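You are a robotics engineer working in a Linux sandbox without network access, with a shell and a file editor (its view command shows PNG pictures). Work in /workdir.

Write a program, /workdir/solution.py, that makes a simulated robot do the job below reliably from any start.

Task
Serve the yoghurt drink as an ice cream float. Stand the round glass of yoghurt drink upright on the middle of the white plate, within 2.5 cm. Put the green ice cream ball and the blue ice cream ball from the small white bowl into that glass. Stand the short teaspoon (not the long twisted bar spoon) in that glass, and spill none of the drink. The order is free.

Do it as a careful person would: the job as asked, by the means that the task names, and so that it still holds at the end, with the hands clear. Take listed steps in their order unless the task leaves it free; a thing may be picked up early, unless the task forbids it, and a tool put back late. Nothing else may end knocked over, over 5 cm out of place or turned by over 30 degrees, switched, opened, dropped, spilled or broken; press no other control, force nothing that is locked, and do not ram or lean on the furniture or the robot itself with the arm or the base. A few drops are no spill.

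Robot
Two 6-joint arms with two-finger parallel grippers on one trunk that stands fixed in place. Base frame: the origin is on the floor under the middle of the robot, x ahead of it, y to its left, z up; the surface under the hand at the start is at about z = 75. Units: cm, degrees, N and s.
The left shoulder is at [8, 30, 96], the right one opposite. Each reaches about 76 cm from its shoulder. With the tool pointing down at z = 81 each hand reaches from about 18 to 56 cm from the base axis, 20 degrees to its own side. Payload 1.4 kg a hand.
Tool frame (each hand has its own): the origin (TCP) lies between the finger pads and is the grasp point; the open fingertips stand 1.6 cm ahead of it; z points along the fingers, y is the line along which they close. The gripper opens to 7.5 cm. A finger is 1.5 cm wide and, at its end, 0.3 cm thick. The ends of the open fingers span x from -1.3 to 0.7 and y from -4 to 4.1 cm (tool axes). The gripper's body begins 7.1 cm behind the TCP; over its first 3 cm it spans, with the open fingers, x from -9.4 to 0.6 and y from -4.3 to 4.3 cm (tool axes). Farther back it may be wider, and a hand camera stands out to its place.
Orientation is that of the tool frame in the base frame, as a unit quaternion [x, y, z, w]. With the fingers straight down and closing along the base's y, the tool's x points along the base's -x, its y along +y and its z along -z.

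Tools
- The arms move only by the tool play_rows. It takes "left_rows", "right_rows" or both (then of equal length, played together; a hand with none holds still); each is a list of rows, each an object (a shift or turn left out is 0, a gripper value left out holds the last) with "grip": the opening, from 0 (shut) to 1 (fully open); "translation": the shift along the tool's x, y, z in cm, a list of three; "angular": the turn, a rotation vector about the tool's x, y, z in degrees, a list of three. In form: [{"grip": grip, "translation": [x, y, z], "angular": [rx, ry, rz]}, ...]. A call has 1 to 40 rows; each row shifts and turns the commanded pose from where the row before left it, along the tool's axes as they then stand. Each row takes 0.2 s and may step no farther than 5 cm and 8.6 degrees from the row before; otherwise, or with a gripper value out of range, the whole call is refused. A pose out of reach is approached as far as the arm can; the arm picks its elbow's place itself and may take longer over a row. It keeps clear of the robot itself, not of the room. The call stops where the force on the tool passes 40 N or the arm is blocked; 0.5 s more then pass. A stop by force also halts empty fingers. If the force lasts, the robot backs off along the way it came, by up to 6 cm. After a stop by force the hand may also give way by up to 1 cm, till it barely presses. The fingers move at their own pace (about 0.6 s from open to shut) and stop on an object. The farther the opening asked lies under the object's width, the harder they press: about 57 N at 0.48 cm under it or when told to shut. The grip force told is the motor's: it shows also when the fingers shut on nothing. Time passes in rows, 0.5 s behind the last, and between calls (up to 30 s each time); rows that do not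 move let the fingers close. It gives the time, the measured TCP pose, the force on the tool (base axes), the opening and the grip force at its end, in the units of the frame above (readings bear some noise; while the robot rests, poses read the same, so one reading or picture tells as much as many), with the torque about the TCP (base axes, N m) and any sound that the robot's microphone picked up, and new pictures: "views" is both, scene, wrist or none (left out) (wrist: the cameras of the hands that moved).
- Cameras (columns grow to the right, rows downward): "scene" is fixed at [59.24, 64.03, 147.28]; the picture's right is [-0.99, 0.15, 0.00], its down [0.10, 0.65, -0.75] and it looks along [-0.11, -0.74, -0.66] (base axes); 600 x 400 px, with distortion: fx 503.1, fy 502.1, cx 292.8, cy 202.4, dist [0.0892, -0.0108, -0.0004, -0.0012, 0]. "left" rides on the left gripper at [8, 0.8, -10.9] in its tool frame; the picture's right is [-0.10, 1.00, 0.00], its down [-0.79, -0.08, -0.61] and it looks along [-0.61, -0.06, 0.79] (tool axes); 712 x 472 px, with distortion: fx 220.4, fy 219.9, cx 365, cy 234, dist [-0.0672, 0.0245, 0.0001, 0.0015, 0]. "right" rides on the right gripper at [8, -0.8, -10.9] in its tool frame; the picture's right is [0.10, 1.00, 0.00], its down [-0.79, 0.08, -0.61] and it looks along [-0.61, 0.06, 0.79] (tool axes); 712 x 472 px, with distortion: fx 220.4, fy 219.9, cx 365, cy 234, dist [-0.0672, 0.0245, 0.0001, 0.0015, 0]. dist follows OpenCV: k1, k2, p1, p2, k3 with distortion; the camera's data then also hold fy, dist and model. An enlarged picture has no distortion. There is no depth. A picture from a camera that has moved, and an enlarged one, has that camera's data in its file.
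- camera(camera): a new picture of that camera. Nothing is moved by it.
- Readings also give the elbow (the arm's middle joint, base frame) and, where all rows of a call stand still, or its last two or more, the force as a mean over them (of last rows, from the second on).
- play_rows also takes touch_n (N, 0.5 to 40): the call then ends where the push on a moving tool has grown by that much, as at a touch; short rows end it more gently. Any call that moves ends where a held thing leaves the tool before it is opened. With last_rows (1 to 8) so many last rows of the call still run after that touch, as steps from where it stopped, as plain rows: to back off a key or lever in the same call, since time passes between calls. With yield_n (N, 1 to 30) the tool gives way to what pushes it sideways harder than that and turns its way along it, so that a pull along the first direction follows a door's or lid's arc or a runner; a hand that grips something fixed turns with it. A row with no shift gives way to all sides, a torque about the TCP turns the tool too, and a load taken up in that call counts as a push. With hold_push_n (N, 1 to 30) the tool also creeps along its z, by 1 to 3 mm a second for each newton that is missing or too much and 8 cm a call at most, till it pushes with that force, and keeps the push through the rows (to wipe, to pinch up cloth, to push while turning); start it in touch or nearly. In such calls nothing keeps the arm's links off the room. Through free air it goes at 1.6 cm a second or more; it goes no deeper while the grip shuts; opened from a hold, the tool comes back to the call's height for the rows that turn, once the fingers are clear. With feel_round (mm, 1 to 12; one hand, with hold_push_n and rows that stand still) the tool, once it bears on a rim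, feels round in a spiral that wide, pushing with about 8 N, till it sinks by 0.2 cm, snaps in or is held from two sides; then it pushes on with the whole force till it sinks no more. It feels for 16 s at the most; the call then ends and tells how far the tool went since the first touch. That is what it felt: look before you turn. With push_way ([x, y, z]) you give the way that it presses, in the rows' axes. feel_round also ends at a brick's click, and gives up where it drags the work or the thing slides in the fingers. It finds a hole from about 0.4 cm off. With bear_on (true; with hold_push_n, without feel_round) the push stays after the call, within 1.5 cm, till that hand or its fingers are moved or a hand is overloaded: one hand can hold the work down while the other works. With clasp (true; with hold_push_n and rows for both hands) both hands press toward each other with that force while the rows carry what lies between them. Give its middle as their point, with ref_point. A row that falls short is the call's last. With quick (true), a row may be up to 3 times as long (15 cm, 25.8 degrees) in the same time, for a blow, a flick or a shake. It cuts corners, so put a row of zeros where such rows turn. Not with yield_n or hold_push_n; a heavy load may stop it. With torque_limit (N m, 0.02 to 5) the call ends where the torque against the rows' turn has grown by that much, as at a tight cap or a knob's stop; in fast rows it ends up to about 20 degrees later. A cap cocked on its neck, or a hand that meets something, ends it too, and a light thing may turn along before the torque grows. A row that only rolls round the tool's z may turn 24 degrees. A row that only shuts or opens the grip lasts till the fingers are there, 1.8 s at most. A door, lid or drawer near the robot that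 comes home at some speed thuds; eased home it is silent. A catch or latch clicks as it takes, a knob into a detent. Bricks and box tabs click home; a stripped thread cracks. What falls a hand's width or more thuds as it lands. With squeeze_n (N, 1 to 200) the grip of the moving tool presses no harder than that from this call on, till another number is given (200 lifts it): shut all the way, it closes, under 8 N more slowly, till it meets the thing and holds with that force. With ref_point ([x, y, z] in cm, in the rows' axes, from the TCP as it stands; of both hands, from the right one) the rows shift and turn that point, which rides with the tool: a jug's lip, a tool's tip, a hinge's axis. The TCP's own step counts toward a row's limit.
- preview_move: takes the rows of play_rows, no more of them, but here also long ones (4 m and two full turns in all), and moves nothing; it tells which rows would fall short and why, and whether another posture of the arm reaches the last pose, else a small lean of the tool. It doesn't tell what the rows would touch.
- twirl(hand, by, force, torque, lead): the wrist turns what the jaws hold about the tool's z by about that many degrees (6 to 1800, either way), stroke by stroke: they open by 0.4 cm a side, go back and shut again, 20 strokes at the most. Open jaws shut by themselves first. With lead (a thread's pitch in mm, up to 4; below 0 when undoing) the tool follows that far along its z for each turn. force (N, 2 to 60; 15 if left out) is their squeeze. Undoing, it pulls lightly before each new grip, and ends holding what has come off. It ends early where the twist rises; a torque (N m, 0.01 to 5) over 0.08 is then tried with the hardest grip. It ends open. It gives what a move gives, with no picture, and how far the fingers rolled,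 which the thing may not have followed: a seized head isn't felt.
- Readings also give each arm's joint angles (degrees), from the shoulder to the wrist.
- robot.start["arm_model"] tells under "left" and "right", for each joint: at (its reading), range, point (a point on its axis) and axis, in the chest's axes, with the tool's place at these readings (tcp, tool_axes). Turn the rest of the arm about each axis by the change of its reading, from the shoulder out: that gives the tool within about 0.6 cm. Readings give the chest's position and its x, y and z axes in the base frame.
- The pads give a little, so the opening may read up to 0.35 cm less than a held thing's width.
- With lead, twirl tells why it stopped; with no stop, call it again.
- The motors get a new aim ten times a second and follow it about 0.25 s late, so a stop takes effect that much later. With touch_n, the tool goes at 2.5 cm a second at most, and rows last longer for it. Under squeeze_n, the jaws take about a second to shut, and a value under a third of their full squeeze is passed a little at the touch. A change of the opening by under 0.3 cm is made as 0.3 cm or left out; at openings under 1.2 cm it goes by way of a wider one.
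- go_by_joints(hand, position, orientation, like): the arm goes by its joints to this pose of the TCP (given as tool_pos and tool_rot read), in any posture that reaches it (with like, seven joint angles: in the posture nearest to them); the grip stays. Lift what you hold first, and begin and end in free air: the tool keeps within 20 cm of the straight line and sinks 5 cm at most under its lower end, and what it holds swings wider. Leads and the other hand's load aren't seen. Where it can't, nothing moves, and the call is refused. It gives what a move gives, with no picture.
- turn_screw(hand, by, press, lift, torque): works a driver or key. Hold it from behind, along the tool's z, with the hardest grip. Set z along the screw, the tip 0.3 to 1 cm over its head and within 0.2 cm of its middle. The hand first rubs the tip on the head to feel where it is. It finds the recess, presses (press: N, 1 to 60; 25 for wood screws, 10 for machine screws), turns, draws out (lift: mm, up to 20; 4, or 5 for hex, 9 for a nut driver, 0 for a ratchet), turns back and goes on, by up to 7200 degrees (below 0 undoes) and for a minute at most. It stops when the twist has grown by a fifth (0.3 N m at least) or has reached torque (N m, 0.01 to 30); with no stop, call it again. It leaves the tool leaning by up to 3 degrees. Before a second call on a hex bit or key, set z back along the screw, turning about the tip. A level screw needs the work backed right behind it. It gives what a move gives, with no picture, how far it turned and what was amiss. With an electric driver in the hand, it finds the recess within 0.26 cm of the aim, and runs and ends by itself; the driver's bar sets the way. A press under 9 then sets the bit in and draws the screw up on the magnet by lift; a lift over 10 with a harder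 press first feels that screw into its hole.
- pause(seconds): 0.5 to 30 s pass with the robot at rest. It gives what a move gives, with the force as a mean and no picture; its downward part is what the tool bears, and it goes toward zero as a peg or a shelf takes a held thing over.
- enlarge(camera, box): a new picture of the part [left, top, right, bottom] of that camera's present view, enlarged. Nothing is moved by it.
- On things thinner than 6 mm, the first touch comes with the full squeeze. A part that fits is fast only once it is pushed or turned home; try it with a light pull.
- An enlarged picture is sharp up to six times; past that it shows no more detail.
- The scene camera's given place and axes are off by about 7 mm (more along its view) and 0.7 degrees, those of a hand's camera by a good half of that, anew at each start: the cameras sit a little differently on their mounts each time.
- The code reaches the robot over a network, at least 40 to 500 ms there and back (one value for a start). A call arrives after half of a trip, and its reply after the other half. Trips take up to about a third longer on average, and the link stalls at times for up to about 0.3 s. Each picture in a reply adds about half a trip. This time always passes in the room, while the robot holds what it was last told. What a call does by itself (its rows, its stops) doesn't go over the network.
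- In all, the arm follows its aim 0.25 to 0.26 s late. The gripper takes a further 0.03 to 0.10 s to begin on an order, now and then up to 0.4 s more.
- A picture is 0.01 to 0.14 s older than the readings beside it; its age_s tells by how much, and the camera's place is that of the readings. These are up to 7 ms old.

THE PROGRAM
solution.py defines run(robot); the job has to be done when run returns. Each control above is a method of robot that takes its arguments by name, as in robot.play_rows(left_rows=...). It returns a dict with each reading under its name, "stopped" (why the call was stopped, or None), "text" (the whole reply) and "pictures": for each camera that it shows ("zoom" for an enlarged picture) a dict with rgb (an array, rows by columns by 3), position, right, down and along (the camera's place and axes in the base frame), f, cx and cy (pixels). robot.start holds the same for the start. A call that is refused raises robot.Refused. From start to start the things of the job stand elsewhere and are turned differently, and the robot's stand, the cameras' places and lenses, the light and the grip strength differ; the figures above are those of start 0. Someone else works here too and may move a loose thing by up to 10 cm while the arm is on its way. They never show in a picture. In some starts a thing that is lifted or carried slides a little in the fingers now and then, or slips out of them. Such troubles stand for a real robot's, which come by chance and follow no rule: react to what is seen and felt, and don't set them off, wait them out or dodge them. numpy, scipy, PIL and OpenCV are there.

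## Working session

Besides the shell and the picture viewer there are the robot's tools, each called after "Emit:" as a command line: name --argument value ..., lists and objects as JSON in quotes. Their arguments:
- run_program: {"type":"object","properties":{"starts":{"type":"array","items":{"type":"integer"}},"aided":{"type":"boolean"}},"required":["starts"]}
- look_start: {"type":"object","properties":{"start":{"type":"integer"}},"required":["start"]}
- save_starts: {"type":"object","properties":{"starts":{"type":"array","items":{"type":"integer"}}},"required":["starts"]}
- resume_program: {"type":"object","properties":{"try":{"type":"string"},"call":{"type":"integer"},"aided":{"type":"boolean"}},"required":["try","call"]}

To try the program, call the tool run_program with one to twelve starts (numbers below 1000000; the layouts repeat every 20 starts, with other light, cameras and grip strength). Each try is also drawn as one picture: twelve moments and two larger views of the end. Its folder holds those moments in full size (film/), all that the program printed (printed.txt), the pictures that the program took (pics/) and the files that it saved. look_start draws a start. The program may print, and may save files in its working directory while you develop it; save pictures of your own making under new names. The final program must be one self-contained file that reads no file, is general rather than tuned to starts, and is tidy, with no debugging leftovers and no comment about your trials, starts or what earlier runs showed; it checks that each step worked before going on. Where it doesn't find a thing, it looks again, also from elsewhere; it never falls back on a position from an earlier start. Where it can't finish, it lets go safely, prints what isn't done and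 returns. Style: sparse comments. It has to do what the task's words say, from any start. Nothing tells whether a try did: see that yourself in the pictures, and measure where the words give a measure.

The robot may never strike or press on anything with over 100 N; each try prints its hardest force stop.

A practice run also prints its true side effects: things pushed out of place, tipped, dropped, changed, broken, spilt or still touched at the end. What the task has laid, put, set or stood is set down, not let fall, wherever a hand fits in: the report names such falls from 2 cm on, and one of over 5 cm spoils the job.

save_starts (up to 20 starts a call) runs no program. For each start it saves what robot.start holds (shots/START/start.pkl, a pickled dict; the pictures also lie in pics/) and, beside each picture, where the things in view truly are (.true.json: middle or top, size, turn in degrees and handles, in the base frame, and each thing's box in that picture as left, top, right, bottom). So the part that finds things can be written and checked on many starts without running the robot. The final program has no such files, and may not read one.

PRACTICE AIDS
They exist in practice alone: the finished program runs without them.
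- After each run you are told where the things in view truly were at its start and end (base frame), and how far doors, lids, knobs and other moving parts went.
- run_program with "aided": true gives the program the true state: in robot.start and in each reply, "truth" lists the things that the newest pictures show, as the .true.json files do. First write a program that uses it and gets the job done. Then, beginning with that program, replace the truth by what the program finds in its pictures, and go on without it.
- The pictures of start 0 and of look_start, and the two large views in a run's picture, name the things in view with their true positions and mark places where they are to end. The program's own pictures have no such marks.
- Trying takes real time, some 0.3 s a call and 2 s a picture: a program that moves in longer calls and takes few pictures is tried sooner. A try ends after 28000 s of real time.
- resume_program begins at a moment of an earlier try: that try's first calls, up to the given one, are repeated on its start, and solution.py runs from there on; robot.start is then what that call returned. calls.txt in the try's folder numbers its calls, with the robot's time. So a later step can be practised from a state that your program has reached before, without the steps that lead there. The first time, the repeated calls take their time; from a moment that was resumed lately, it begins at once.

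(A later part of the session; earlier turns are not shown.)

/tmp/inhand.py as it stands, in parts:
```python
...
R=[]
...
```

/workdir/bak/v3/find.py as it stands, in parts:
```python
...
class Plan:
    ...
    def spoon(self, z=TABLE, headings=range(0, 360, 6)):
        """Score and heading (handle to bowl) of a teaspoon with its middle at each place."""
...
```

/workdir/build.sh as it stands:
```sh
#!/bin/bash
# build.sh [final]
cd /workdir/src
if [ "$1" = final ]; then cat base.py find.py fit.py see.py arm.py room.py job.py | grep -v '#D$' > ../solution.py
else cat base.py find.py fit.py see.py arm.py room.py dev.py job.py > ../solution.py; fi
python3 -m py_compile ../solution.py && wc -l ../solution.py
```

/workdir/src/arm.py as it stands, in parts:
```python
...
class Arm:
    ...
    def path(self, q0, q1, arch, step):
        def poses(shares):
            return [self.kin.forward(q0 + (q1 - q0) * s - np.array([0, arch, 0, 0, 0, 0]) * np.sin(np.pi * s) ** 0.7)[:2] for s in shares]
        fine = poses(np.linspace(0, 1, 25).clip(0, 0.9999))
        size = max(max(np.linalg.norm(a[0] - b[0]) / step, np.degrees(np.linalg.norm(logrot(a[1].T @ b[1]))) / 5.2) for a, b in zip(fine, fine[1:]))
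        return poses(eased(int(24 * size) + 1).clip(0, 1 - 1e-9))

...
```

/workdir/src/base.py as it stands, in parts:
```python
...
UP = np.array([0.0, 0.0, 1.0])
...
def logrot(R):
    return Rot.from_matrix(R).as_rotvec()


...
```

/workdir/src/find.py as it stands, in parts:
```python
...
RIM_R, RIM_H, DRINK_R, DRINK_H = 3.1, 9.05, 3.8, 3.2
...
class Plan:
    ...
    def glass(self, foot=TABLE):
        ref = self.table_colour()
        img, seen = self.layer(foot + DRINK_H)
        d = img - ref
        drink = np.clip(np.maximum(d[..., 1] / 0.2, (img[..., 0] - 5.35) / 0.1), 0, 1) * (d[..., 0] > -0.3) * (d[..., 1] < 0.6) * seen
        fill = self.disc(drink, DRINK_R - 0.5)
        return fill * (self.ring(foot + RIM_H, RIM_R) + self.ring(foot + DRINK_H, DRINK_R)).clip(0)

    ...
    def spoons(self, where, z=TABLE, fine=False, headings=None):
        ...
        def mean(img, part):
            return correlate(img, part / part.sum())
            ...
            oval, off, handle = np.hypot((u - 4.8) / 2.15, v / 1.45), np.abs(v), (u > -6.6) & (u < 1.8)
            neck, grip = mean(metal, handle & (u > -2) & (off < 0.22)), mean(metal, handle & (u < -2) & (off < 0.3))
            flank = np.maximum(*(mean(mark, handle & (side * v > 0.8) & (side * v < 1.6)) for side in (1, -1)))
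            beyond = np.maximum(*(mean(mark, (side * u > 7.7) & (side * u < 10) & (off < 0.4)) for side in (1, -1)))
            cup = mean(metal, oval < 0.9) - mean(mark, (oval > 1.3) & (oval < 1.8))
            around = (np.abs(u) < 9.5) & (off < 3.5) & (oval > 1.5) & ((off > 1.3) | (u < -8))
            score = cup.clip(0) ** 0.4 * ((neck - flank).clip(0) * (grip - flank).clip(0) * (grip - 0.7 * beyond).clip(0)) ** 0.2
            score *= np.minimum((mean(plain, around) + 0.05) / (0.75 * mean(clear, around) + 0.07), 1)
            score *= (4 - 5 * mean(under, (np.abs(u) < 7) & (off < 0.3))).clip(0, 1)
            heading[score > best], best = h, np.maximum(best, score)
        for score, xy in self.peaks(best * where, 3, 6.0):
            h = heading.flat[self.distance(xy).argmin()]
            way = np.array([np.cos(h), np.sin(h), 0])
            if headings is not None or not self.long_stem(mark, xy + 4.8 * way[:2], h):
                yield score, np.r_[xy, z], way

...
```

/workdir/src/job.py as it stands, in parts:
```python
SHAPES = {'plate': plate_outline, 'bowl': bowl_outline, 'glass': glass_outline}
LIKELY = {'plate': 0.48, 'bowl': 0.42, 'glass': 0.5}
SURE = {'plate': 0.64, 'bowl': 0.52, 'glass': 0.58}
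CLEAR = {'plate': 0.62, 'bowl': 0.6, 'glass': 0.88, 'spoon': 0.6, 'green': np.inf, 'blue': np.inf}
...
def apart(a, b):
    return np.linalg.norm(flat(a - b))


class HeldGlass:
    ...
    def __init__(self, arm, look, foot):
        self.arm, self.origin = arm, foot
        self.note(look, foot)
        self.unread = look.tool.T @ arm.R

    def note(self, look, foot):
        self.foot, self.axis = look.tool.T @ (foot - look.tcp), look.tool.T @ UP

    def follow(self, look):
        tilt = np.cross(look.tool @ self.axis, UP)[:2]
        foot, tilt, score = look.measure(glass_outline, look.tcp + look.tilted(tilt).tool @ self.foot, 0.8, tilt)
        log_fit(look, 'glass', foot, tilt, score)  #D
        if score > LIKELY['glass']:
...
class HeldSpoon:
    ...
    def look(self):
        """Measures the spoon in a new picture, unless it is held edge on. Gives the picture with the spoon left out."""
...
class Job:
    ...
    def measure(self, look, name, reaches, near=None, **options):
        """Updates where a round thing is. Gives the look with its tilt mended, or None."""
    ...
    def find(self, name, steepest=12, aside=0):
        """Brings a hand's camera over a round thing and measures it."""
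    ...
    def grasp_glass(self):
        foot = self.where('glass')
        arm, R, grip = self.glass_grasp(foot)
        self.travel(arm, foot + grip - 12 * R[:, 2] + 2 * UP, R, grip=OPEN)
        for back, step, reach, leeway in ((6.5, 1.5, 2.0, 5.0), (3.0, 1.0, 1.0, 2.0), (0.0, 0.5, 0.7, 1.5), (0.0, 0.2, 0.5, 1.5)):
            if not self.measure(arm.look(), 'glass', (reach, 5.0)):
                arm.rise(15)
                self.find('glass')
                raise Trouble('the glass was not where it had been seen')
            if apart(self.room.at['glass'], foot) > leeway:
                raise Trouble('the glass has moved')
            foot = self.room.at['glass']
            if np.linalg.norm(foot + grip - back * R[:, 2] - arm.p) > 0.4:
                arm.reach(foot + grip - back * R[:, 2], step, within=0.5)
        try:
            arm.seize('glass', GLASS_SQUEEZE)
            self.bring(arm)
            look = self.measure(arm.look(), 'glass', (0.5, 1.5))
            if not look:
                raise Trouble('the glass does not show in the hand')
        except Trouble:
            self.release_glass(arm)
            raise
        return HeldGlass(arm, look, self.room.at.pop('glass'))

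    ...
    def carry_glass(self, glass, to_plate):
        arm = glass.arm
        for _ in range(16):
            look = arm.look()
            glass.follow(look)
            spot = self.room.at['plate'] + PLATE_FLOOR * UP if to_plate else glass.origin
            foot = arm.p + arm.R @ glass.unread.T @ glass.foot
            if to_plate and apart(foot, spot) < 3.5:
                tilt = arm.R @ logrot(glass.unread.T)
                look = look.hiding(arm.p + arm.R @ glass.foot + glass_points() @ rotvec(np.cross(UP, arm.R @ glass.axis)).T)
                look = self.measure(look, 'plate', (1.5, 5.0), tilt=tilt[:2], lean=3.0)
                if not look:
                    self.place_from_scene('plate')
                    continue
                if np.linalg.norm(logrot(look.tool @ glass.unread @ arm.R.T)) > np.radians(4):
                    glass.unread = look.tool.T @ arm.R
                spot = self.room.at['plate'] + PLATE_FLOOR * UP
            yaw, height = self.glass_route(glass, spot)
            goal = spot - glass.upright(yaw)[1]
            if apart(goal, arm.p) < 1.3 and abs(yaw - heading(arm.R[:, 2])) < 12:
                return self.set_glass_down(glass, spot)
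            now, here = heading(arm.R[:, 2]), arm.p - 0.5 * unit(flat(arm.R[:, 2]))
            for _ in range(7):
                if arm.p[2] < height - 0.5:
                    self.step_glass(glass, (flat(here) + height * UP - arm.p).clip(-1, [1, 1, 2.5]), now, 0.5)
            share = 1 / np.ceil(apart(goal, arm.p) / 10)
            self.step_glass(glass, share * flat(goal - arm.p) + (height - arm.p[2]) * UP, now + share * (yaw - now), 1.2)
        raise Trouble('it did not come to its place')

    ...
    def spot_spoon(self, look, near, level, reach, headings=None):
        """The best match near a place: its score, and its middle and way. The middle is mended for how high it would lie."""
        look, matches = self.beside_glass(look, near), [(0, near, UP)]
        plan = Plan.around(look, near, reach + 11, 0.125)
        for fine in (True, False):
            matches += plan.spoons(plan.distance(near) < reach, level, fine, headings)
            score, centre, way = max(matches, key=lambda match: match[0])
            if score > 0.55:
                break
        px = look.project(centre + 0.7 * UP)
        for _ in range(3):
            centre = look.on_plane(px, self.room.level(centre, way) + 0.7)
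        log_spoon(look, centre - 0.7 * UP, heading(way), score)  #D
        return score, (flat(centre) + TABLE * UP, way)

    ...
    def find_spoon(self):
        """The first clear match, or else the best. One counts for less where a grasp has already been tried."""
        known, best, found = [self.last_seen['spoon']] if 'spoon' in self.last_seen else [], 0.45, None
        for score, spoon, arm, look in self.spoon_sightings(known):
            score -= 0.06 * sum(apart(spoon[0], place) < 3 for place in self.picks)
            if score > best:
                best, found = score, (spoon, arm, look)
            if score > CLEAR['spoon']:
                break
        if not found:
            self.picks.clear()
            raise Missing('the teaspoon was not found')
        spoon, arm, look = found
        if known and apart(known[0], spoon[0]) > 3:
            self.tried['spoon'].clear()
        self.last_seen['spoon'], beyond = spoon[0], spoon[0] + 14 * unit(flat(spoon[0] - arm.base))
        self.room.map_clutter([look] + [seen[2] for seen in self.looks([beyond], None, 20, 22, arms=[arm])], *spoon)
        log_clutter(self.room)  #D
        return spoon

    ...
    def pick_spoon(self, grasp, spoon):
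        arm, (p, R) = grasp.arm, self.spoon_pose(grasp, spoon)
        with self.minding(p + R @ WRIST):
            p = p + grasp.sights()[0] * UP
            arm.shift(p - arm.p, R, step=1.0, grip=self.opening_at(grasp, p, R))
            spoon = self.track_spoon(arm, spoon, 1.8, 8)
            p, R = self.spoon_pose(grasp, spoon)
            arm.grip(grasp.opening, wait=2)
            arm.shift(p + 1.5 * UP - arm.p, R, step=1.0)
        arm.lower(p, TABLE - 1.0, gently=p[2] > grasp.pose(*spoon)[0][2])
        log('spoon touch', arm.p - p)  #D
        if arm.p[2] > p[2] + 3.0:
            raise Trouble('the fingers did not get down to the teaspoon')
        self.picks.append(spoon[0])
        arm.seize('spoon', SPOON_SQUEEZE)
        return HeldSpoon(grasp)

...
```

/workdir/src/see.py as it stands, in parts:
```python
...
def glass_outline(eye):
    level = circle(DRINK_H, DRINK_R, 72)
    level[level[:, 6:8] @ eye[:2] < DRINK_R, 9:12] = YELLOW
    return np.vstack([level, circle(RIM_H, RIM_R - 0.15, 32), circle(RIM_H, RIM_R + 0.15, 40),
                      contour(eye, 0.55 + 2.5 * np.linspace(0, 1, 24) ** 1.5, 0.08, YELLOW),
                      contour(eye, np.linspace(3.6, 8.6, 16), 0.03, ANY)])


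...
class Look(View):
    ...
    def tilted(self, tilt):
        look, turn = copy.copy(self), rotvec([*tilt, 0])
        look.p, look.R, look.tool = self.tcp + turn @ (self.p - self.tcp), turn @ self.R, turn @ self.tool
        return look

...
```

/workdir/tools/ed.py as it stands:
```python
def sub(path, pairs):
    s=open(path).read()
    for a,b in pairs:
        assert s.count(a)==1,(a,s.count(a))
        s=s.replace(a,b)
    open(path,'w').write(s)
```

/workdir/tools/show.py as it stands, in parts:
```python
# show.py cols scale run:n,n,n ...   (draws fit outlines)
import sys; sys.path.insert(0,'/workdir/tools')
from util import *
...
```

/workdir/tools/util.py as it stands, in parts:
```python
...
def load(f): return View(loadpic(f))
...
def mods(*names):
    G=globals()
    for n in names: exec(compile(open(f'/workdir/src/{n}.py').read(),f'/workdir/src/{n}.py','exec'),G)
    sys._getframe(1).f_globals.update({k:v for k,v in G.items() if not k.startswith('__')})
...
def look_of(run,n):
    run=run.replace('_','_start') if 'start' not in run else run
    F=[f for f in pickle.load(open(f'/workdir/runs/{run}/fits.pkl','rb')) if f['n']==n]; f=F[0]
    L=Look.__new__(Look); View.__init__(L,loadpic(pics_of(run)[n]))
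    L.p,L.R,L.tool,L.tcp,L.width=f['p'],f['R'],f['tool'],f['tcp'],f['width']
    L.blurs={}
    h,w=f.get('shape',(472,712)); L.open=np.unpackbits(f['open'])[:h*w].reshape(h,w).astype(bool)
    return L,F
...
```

```bash
cd /workdir && cat > /tmp/g3.py <<'E'
import sys; sys.path.insert(0,'/workdir/tools')
from util import *
mods('base','find','fit','see')
def body(eye): return glass_outline(eye)[72:]
def level(eye): return glass_outline(eye)[:72]
def ang(v): return np.degrees([np.arctan2(-v[2],-v[0]),np.arcsin(v[1])])
for run in sys.argv[1:]:
    run=run.replace('_','_start')
    F=[f for f in pickle.load(open(f'runs/{run}/fits.pkl','rb')) if f['name']=='glass' and 5.5<f['width']<7.4]
    print(run)
    for f in F[1:]:
        L,_=look_of(run,f['n'])
        fb,tb,sb=L.measure(body,f['foot'],0.3,f['tilt'],height=0.4,lean=6)
        c=L.tcp+L.tool@(L.tilted(tb).tool.T@(fb+DRINK_H*UP-L.tcp))
        Lb=L.tilted(tb)
        fl,tl,sl=L.measure(level,fb,0.3,tb,height=0.3,lean=6)
        a,v,m=(L.tilted(t).tool.T@UP for t in (tb,tl,f['tilt']))
        print(f['n'],'true',f['truth']['glass']['tilt'],'est %.1f'%np.degrees(np.arccos(a@v)),'body',ang(a),'level',ang(v),'mix',ang(m),'read',ang(L.tool.T@UP),'sc %.2f %.2f %.2f'%(sb,sl,f['score']),'foot',Lb.tool.T@(fb-L.tcp))
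E
python3 /tmp/g3.py 059_152 059_159 052_150 043_130 059_163
```

```text
059_start152
20 true 0 est 0.7 body [29.   2.2] level [28.88  1.5 ] mix [28.51  1.42] read [25.81 -0.38] sc 0.69 0.82 0.69 foot [ 7.42 -0.21  3.95]
26 true 4 est 3.7 body [29.15  1.95] level [25.72  0.62] mix [26.12  0.73] read [25.36 -1.55] sc 0.71 0.72 0.63 foot [ 7.27 -0.2   4.1 ]
28 true 7 est 4.2 body [27.67  0.75] level [23.5   0.17] mix [23.87  0.07] read [22.68 -2.04] sc 0.74 0.69 0.62 foot [ 7.27 -0.13  3.98]
30 true 10 est 0.8 body [22.27 -1.34] level [22.04 -2.14] mix [22.36 -1.67] read [20.32 -2.2 ] sc 0.62 0.64 0.61 foot [ 7.35 -0.04  3.77]
32 true 13 est 5.0 body [20.03 -1.48] level [15.08 -2.14] mix [18.83 -1.88] read [18.08 -2.53] sc 0.60 0.61 0.56 foot [ 7.4  -0.05  3.67]
34 true 16 est 1.7 body [16.5  -2.45] level [14.81 -2.77] mix [15.34 -2.59] read [15.9  -3.31] sc 0.64 0.40 0.54 foot [ 7.46 -0.    3.49]
059_start159
23 true 0 est 1.2 body [28.93 -4.89] level [29.74 -3.95] mix [29.51 -4.18] read [28.75  0.28] sc 0.70 0.85 0.71 foot [7.11 0.53 3.98]
52 true 0 est 2.4 body [37.78 -2.35] level [35.47 -3.07] mix [35.16 -2.84] read [34.56  0.76] sc 0.73 0.82 0.72 foot [7.03 0.36 5.11]
53 true 0 est 2.4 body [37.76 -2.45] level [35.43 -3.14] mix [35.23 -3.2 ] read [34.56  0.75] sc 0.74 0.81 0.72 foot [7.03 0.37 5.11]
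59 true 3 est 0.7 body [34.81 -2.66] level [34.42 -2.03] mix [34.6  -2.25] read [33.97  1.7 ] sc 0.64 0.74 0.68 foot [6.92 0.33 5.06]
61 true 4 est 1.3 body [32.73 -3.1 ] level [33.67 -3.93] mix [33.38 -4.01] read [33.41  1.84] sc 0.69 0.84 0.70 foot [7.01 0.37 5.12]
63 true 6 est 1.9 body [34.92 -3.36] level [33.28 -4.23] mix [33.5  -4.79] read [31.51 -0.13] sc 0.76 0.78 0.73 foot [6.91 0.35 5.38]
65 true 6 est 5.1 body [38.02 -2.97] level [33.77 -5.73] mix [34.27 -5.66] read [31.95 -1.59] sc 0.80 0.81 0.72 foot [6.78 0.34 5.34]
67 true 7 est 1.8 body [35.55 -6.62] level [35.94 -8.43] mix [35.82 -8.26] read [33.52 -2.39] sc 0.67 0.78 0.62 foot [7.26 0.43 5.74]
69 true 8 est 1.0 body [36.96 -9.2 ] level [37.9  -8.98] mix [37.85 -8.87] read [35.93 -4.7 ] sc 0.66 0.78 0.64 foot [7.1  0.51 5.39]
71 true 8 est 3.4 body [38.08 -5.33] level [39.54 -8.43] mix [39.65 -8.62] read [36.72 -5.8 ] sc 0.68 0.73 0.58 foot [7.13 0.36 5.67]
73 true 7 est 2.7 body [38.31 -9.45] level [40.95 -8.85] mix [41.06 -8.68] read [39.4  -4.68] sc 0.56 0.83 0.60 foot [6.91 0.53 5.11]
052_start150
23 true 0 est 1.2 body [35.04 -1.77] level [35.96 -2.53] mix [35.74 -2.41] read [32.46  0.07] sc 0.71 0.82 0.72 foot [7.8  0.33 5.23]
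28 true 2 est 1.7 body [35.18 -2.71] level [35.51 -4.39] mix [35.15 -3.88] read [32.06 -1.01] sc 0.79 0.83 0.74 foot [7.71 0.37 5.26]
30 true 4 est 3.1 body [33.88 -3.3 ] level [34.79 -6.31] mix [34.75 -5.66] read [31.55 -2.  ] sc 0.78 0.85 0.66 foot [7.72 0.4  5.17]
32 true 6 est 3.2 body [33.6  -2.96] level [33.34 -6.14] mix [33.46 -6.28] read [30.76 -3.6 ] sc 0.82 0.82 0.68 foot [7.7  0.39 5.2 ]
34 true 7 est 1.1 body [32.46 -6.8 ] level [32.87 -7.85] mix [32.85 -7.02] read [29.55 -3.55] sc 0.57 0.58 0.56 foot [7.71 0.64 5.39]
36 true 8 est 3.1 body [29.33 -6.46] level [28.99 -9.5 ] mix [30.37 -7.62] read [29.24 -4.48] sc 0.60 0.66 0.55 foot [7.84 0.57 5.22]
043_start130Traceback (most recent call last):
  File "/tmp/g3.py", line 12, in <module>
    L,_=look_of(run,f['n'])
        ~~~~~~~^^^^^^^^^^^^
  File "/workdir/tools/util.py", line 39, in look_of
    L=Look.__new__(Look); View.__init__(L,loadpic(pics_of(run)[n]))
                                                  ~~~~~~~~~~~~^^^
KeyError: 19
```

```bash
cd /workdir && cat > /tmp/p2.py <<'E'
import sys; sys.path.insert(0,'/workdir/tools')
from ed import sub
sub('src/job.py',[
('''        self.arm, self.origin = arm, foot
        self.note(look, foot)
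        self.unread = look.tool.T @ arm.R

    def note(self, look, foot):
        self.foot, self.axis = look.tool.T @ (foot - look.tcp), look.tool.T @ UP

    def follow(self, look):
        tilt = np.cross(look.tool @ self.axis, UP)[:2]
        foot, tilt, score = look.measure(glass_outline, look.tcp + look.tilted(tilt).tool @ self.foot, 0.8, tilt)
''','''        self.arm, self.origin, self.axis = arm, foot, look.tool.T @ UP
        self.note(look, foot)

    @property
    def tilt(self):
        return (self.arm.R @ logrot(self.unread.T))[:2]

    def note(self, look, foot):
        self.foot = look.tool.T @ (foot + DRINK_H * UP - look.tcp) - DRINK_H * self.axis
        self.unread = look.tool.T @ self.arm.R

    def follow(self, look):
        """Measures where the glass hangs; the level of the drink shows the true vertical."""
        foot, tilt, score = look.measure(glass_outline, look.tcp + look.tilted(self.tilt).tool @ self.foot, 0.8, self.tilt)
'''),
('''                tilt = arm.R @ logrot(glass.unread.T)
''',''),
('''                look = self.measure(look, 'plate', (1.5, 5.0), tilt=tilt[:2], lean=3.0)
                if not look:
''','''                if not self.measure(look, 'plate', (1.5, 5.0), tilt=glass.tilt, lean=2.0):
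'''),
('''                if np.linalg.norm(logrot(look.tool @ glass.unread @ arm.R.T)) > np.radians(4):
                    glass.unread = look.tool.T @ arm.R
''',''),
("LIKELY = {'plate': 0.48, 'bowl': 0.42, 'glass': 0.5}","LIKELY = {'plate': 0.48, 'bowl': 0.42, 'glass': 0.5, 'spoon': 0.42}"),
("SURE = {'plate': 0.64, 'bowl': 0.52, 'glass': 0.58}","SURE = {'plate': 0.64, 'bowl': 0.52, 'glass': 0.58, 'spoon': 0.55}"),
("            if score > 0.55:\n","            if score > SURE['spoon']:\n"),
('''One counts for less where a grasp has already been tried."""''','''One counts for less where it has been chosen in vain."""'''),
("if 'spoon' in self.last_seen else [], 0.45, None","if 'spoon' in self.last_seen else [], LIKELY['spoon'], None"),
("            if score > CLEAR['spoon']:\n","            if score > SURE['spoon']:\n"),
('''        spoon, arm, look = found
''','''        spoon, arm, look = found
        self.picks.append(spoon[0])
'''),
('''        self.picks.append(spoon[0])
        arm.seize''','''        arm.seize'''),
('''            self.tried['spoon'].clear()
            if place is None:''','''            self.tried['spoon'], self.picks = [], []
            if place is None:'''),
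])
sub('src/find.py',[
("            score *= (4 - 5 * mean(under, (np.abs(u) < 7) & (off < 0.3))).clip(0, 1)\n",
 "            score *= (4 - 5 * mean(under, (np.abs(u) < 7) & (off < 0.3))).clip(0, 1) * (1 - 0.2 * mean(under, oval < 0.9))\n")])
E
python3 /tmp/p2.py && grep -n "def carry_glass" -A32 src/job.py && grep -n "def find_spoon" -A24 src/job.py
```

```text
363:    def carry_glass(self, glass, to_plate):
364-        arm = glass.arm
365-        for _ in range(16):
366-            look = arm.look()
367-            glass.follow(look)
368-            spot = self.room.at['plate'] + PLATE_FLOOR * UP if to_plate else glass.origin
369-            foot = arm.p + arm.R @ glass.unread.T @ glass.foot
370-            if to_plate and apart(foot, spot) < 3.5:
371-                look = look.hiding(arm.p + arm.R @ glass.foot + glass_points() @ rotvec(np.cross(UP, arm.R @ glass.axis)).T)
372-                if not self.measure(look, 'plate', (1.5, 5.0), tilt=glass.tilt, lean=2.0):
373-                    self.place_from_scene('plate')
374-                    continue
375-                spot = self.room.at['plate'] + PLATE_FLOOR * UP
376-            yaw, height = self.glass_route(glass, spot)
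377-            goal = spot - glass.upright(yaw)[1]
378-            if apart(goal, arm.p) < 1.3 and abs(yaw - heading(arm.R[:, 2])) < 12:
379-                return self.set_glass_down(glass, spot)
380-            now, here = heading(arm.R[:, 2]), arm.p - 0.5 * unit(flat(arm.R[:, 2]))
381-            for _ in range(7):
382-                if arm.p[2] < height - 0.5:
383-                    self.step_glass(glass, (flat(here) + height * UP - arm.p).clip(-1, [1, 1, 2.5]), now, 0.5)
384-            share = 1 / np.ceil(apart(goal, arm.p) / 10)
385-            self.step_glass(glass, share * flat(goal - arm.p) + (height - arm.p[2]) * UP, now + share * (yaw - now), 1.2)
386-        raise Trouble('it did not come to its place')
387-
388-    def place_from_scene(self, name):
389-        plan = Plan(self.scene())
390-        value, xy = plan.peaks(getattr(plan, name)(), 1)[0]
391-        spot = np.r_[xy, self.room.at[name][2]] - self.scene_error
392-        if value < CLEAR[name] or apart(spot, self.room.at[name]) < 2:
393-            raise Trouble(f'{TITLES[name]} does not show')
394-        self.room.at[name] = spot
395-
589:    def find_spoon(self):
590-        """The first clear match, or else the best. One counts for less where it has been chosen in vain."""
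591-        known, best, found = [self.last_seen['spoon']] if 'spoon' in self.last_seen else [], LIKELY['spoon'], None
592-        for score, spoon, arm, look in self.spoon_sightings(known):
593-            score -= 0.06 * sum(apart(spoon[0], place) < 3 for place in self.picks)
594-            if score > best:
595-                best, found = score, (spoon, arm, look)
596-            if score > SURE['spoon']:
597-                break
598-        if not found:
599-            self.picks.clear()
600-            raise Missing('the teaspoon was not found')
601-        spoon, arm, look = found
602-        self.picks.append(spoon[0])
603-        if known and apart(known[0], spoon[0]) > 3:
604-            self.tried['spoon'].clear()
605-        self.last_seen['spoon'], beyond = spoon[0], spoon[0] + 14 * unit(flat(spoon[0] - arm.base))
606-        self.room.map_clutter([look] + [seen[2] for seen in self.looks([beyond], None, 20, 22, arms=[arm])], *spoon)
607-        log_clutter(self.room)  #D
608-        return spoon
609-
610-    def spoon_grasps(self):
611-        """Grasps by the handle's end to stand the spoon, then others all along it to lay it down better."""
612-        arms = sorted(self.arms, key=lambda a: a.parked)
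613-        grasps = [SpoonGrasp(arm, -SPOON_GRIP, slant, final=True) for slant in (25, 20, 15, 10) for arm in arms]
```

```bash
cd /workdir && cat > /tmp/p3.py <<'E'
import sys; sys.path.insert(0,'/workdir/tools')
from ed import sub
sub('src/job.py',[
("if 'spoon' in self.last_seen else [], LIKELY['spoon'], None","if 'spoon' in self.last_seen else [], -np.inf, None"),
('''            score -= 0.06 * sum(apart(spoon[0], place) < 3 for place in self.picks)
            if score > best:
                best, found = score, (spoon, arm, look)
            if score > SURE['spoon']:
                break
        if not found:
            self.picks.clear()
''','''            rank = score - 0.06 * sum(apart(spoon[0], place) < 3 for place in self.picks)
            if score > LIKELY['spoon'] and rank > best:
                best, found = rank, (spoon, arm, look)
            if rank > SURE['spoon']:
                break
        if not found:
''')])
E
python3 /tmp/p3.py && ./build.sh; grep -n "spoon\|trouble\|place" runs/059_start16[13]/moves.txt | grep -v "guess\|TRUE" | cut -c19-150 | head -70
```

```text
1826 ../solution.py
moves.txt:186:[132 282s] fit spoon [40.33 11.29 75.  ] -72 score 0.84 d=[-0.57  1.59  0.  ] 2 tcp [ 35.95  13.05 103.4 ]
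moves.txt:189:[136 291s] fit spoon [40.71 10.67 75.  ] -72 score 0.84 d=[-0.19  0.97  0.  ] 2 tcp [40.12 12.69 87.08]
moves.txt:190:[136 291s] spoon plan left (-1, 0, -1, 0, False)
moves.txt:191:[136 291s] place (array([40.71, 10.67, 75.  ]), array([0.88, 0.47, 0.  ]))
moves.txt:193:[138 295s] fit spoon [40.78 10.37 75.  ] -73 score 0.83 d=[-0.12  0.67  0.  ] 1 tcp [40.17 12.23 80.13]
moves.txt:202:[146 304s] spoon touch [ 0.12 -0.11  0.09]
moves.txt:220:[164 333s] fit spoon [40.71 11.42 75.  ] 24 score 0.76 d=[-0.39  0.52  0.  ] -3 tcp [37.59 12.37 91.38]
moves.txt:223:[168 345s] fit spoon [41.58 11.42 75.  ] 29 score 0.78 d=[0.48 0.52 0.  ] 2 tcp [37.08  9.72 86.48]
moves.txt:224:[168 345s] spoon plan left (-3.9, 25, 1, 0, True)
moves.txt:225:[168 345s] place None
moves.txt:227:[170 348s] fit spoon [41.58 11.42 75.  ] 0 score 0 d=[3.48 5.02 0.4 ] -28 tcp [37.77  9.49 80.51]
moves.txt:228:[170 348s] trouble the teaspoon is not where it was
moves.txt:231:[173 358s] fit spoon [37.83  7.29 75.  ] 24 score 0.59 d=[-0.27  0.89  0.4 ] -4 tcp [38.27 13.12 91.1 ]
moves.txt:233:[175 363s] fit spoon [37.71  7.17 75.  ] 24 score 0.57 d=[-0.39  0.77  0.4 ] -4 tcp [35.04  9.41 91.45]
moves.txt:236:[177 367s] fit spoon [38.07  3.11 75.  ] 168 score 0.4 d=[-0.03 -3.29  0.4 ] 140 tcp [35.62 -7.95 92.68]
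moves.txt:239:[179 379s] fit spoon [38.07  6.36 75.  ] 24 score 0.58 d=[-0.03 -0.04  0.4 ] -4 tcp [35.32  5.29 91.21]
moves.txt:242:[181 385s] fit spoon [38.28  2.35 75.  ] 162 score 0.33 d=[ 0.18 -4.05  0.4 ] 134 tcp [39.85 -4.22 92.58]
moves.txt:268:[199 478s] fit spoon [37.57  5.6  75.  ] 24 score 0.71 d=[-0.53 -0.8   0.4 ] -4 tcp [33.53  1.94 92.06]
moves.txt:275:[206 502s] fit spoon [38.82  7.35 75.  ] 29 score 0.74 d=[0.72 0.95 0.4 ] 1 tcp [33.79  3.77 86.86]
moves.txt:276:[206 502s] spoon plan left (-3.9, 25, 1, 0, True)
moves.txt:277:[206 502s] place None
moves.txt:279:[208 506s] fit spoon [38.77  6.68 75.  ] 28 score 0.71 d=[0.67 0.28 0.4 ] 0 tcp [35.35  5.3  80.33]
moves.txt:286:[214 514s] spoon touch [-0.04  0.23  0.41]
moves.txt:318:[239 556s] spoon in [ 0.01 -0.02  0.35]
moves.txt:325:[245 562s] afloat [0.74, 0.63] ['blue', 'glass', 'green', 'spoon']
moves.txt:159:[116 225s] fit spoon [34.15 22.45 75.  ] -162 score 0.55 d=[ 0.25 -1.15  0.  ] 5 tcp [31.36 24.06 91.58]
moves.txt:168:[124 252s] fit spoon [34.08 22.45 75.  ] -162 score 0.56 d=[ 0.18 -1.15  0.  ] 5 tcp [31.09 23.83 91.64]
moves.txt:179:[133 290s] fit spoon [33.83 22.45 75.  ] -162 score 0.56 d=[-0.07 -1.15  0.  ] 5 tcp [31.1  23.84 91.45]
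moves.txt:190:[142 331s] fit spoon [33.7 22.7 75. ] -168 score 0.58 d=[-0.2 -0.9  0. ] -1 tcp [31.09 23.84 91.52]
moves.txt:198:[148 354s] fit spoon [33.95 22.32 75.  ] -162 score 0.56 d=[ 0.05 -1.28  0.  ] 5 tcp [31.38 23.93 91.52]
moves.txt:206:[154 378s] fit spoon [34.2 22.7 75. ] -162 score 0.58 d=[ 0.3 -0.9  0. ] 5 tcp [31.06 23.78 91.47]
moves.txt:214:[160 404s] fit spoon [34.03 22.57 75.  ] -162 score 0.58 d=[ 0.13 -1.03  0.  ] 5 tcp [31.34 23.75 91.51]
moves.txt:219:[163 418s] fit spoon [34.   21.75 75.  ] -162 score 0.64 d=[ 0.1  -1.85  0.  ] 5 tcp [ 28.01  24.59 102.72]
moves.txt:222:[167 429s] fit spoon [33.87 22.88 75.  ] -165 score 0.69 d=[-0.03 -0.72  0.  ] 2 tcp [34.65 21.59 86.95]
moves.txt:223:[167 429s] spoon plan left (-1, 0, 1, 0, False)
moves.txt:224:[167 429s] place (array([33.87, 22.88, 75.  ]), array([-0.71,  0.7 ,  0.  ]))
moves.txt:226:[169 433s] fit spoon [33.57 23.45 75.  ] -162 score 0.62 d=[-0.33 -0.15  0.  ] 5 tcp [34.09 23.15 80.08]
moves.txt:234:[176 444s] spoon touch [0.05 0.06 0.06]
moves.txt:253:[195 476s] fit spoon [34.  22.5 75. ] 132 score 0.77 d=[-0.5 -0.5  0.3] 1 tcp [30.41 23.8  91.46]
moves.txt:256:[199 487s] fit spoon [33.75 22.25 75.  ] 137 score 0.71 d=[-0.75 -0.75  0.3 ] 6 tcp [36.58 19.67 86.73]
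moves.txt:257:[199 487s] spoon plan left (-3.9, 20, 1, 0, True)
moves.txt:258:[199 487s] place None
moves.txt:260:[201 491s] fit spoon [33.7 22.7 75. ] 135 score 0.71 d=[-0.8 -0.3  0.3] 4 tcp [36.79 19.5  80.59]
moves.txt:269:[209 504s] spoon touch [-0.22  0.04 -0.24]
moves.txt:296:[231 547s] spoon in [-0.03  0.02  0.03]
moves.txt:303:[237 556s] afloat [0.75, 0.67] ['blue', 'glass', 'green', 'spoon']
```

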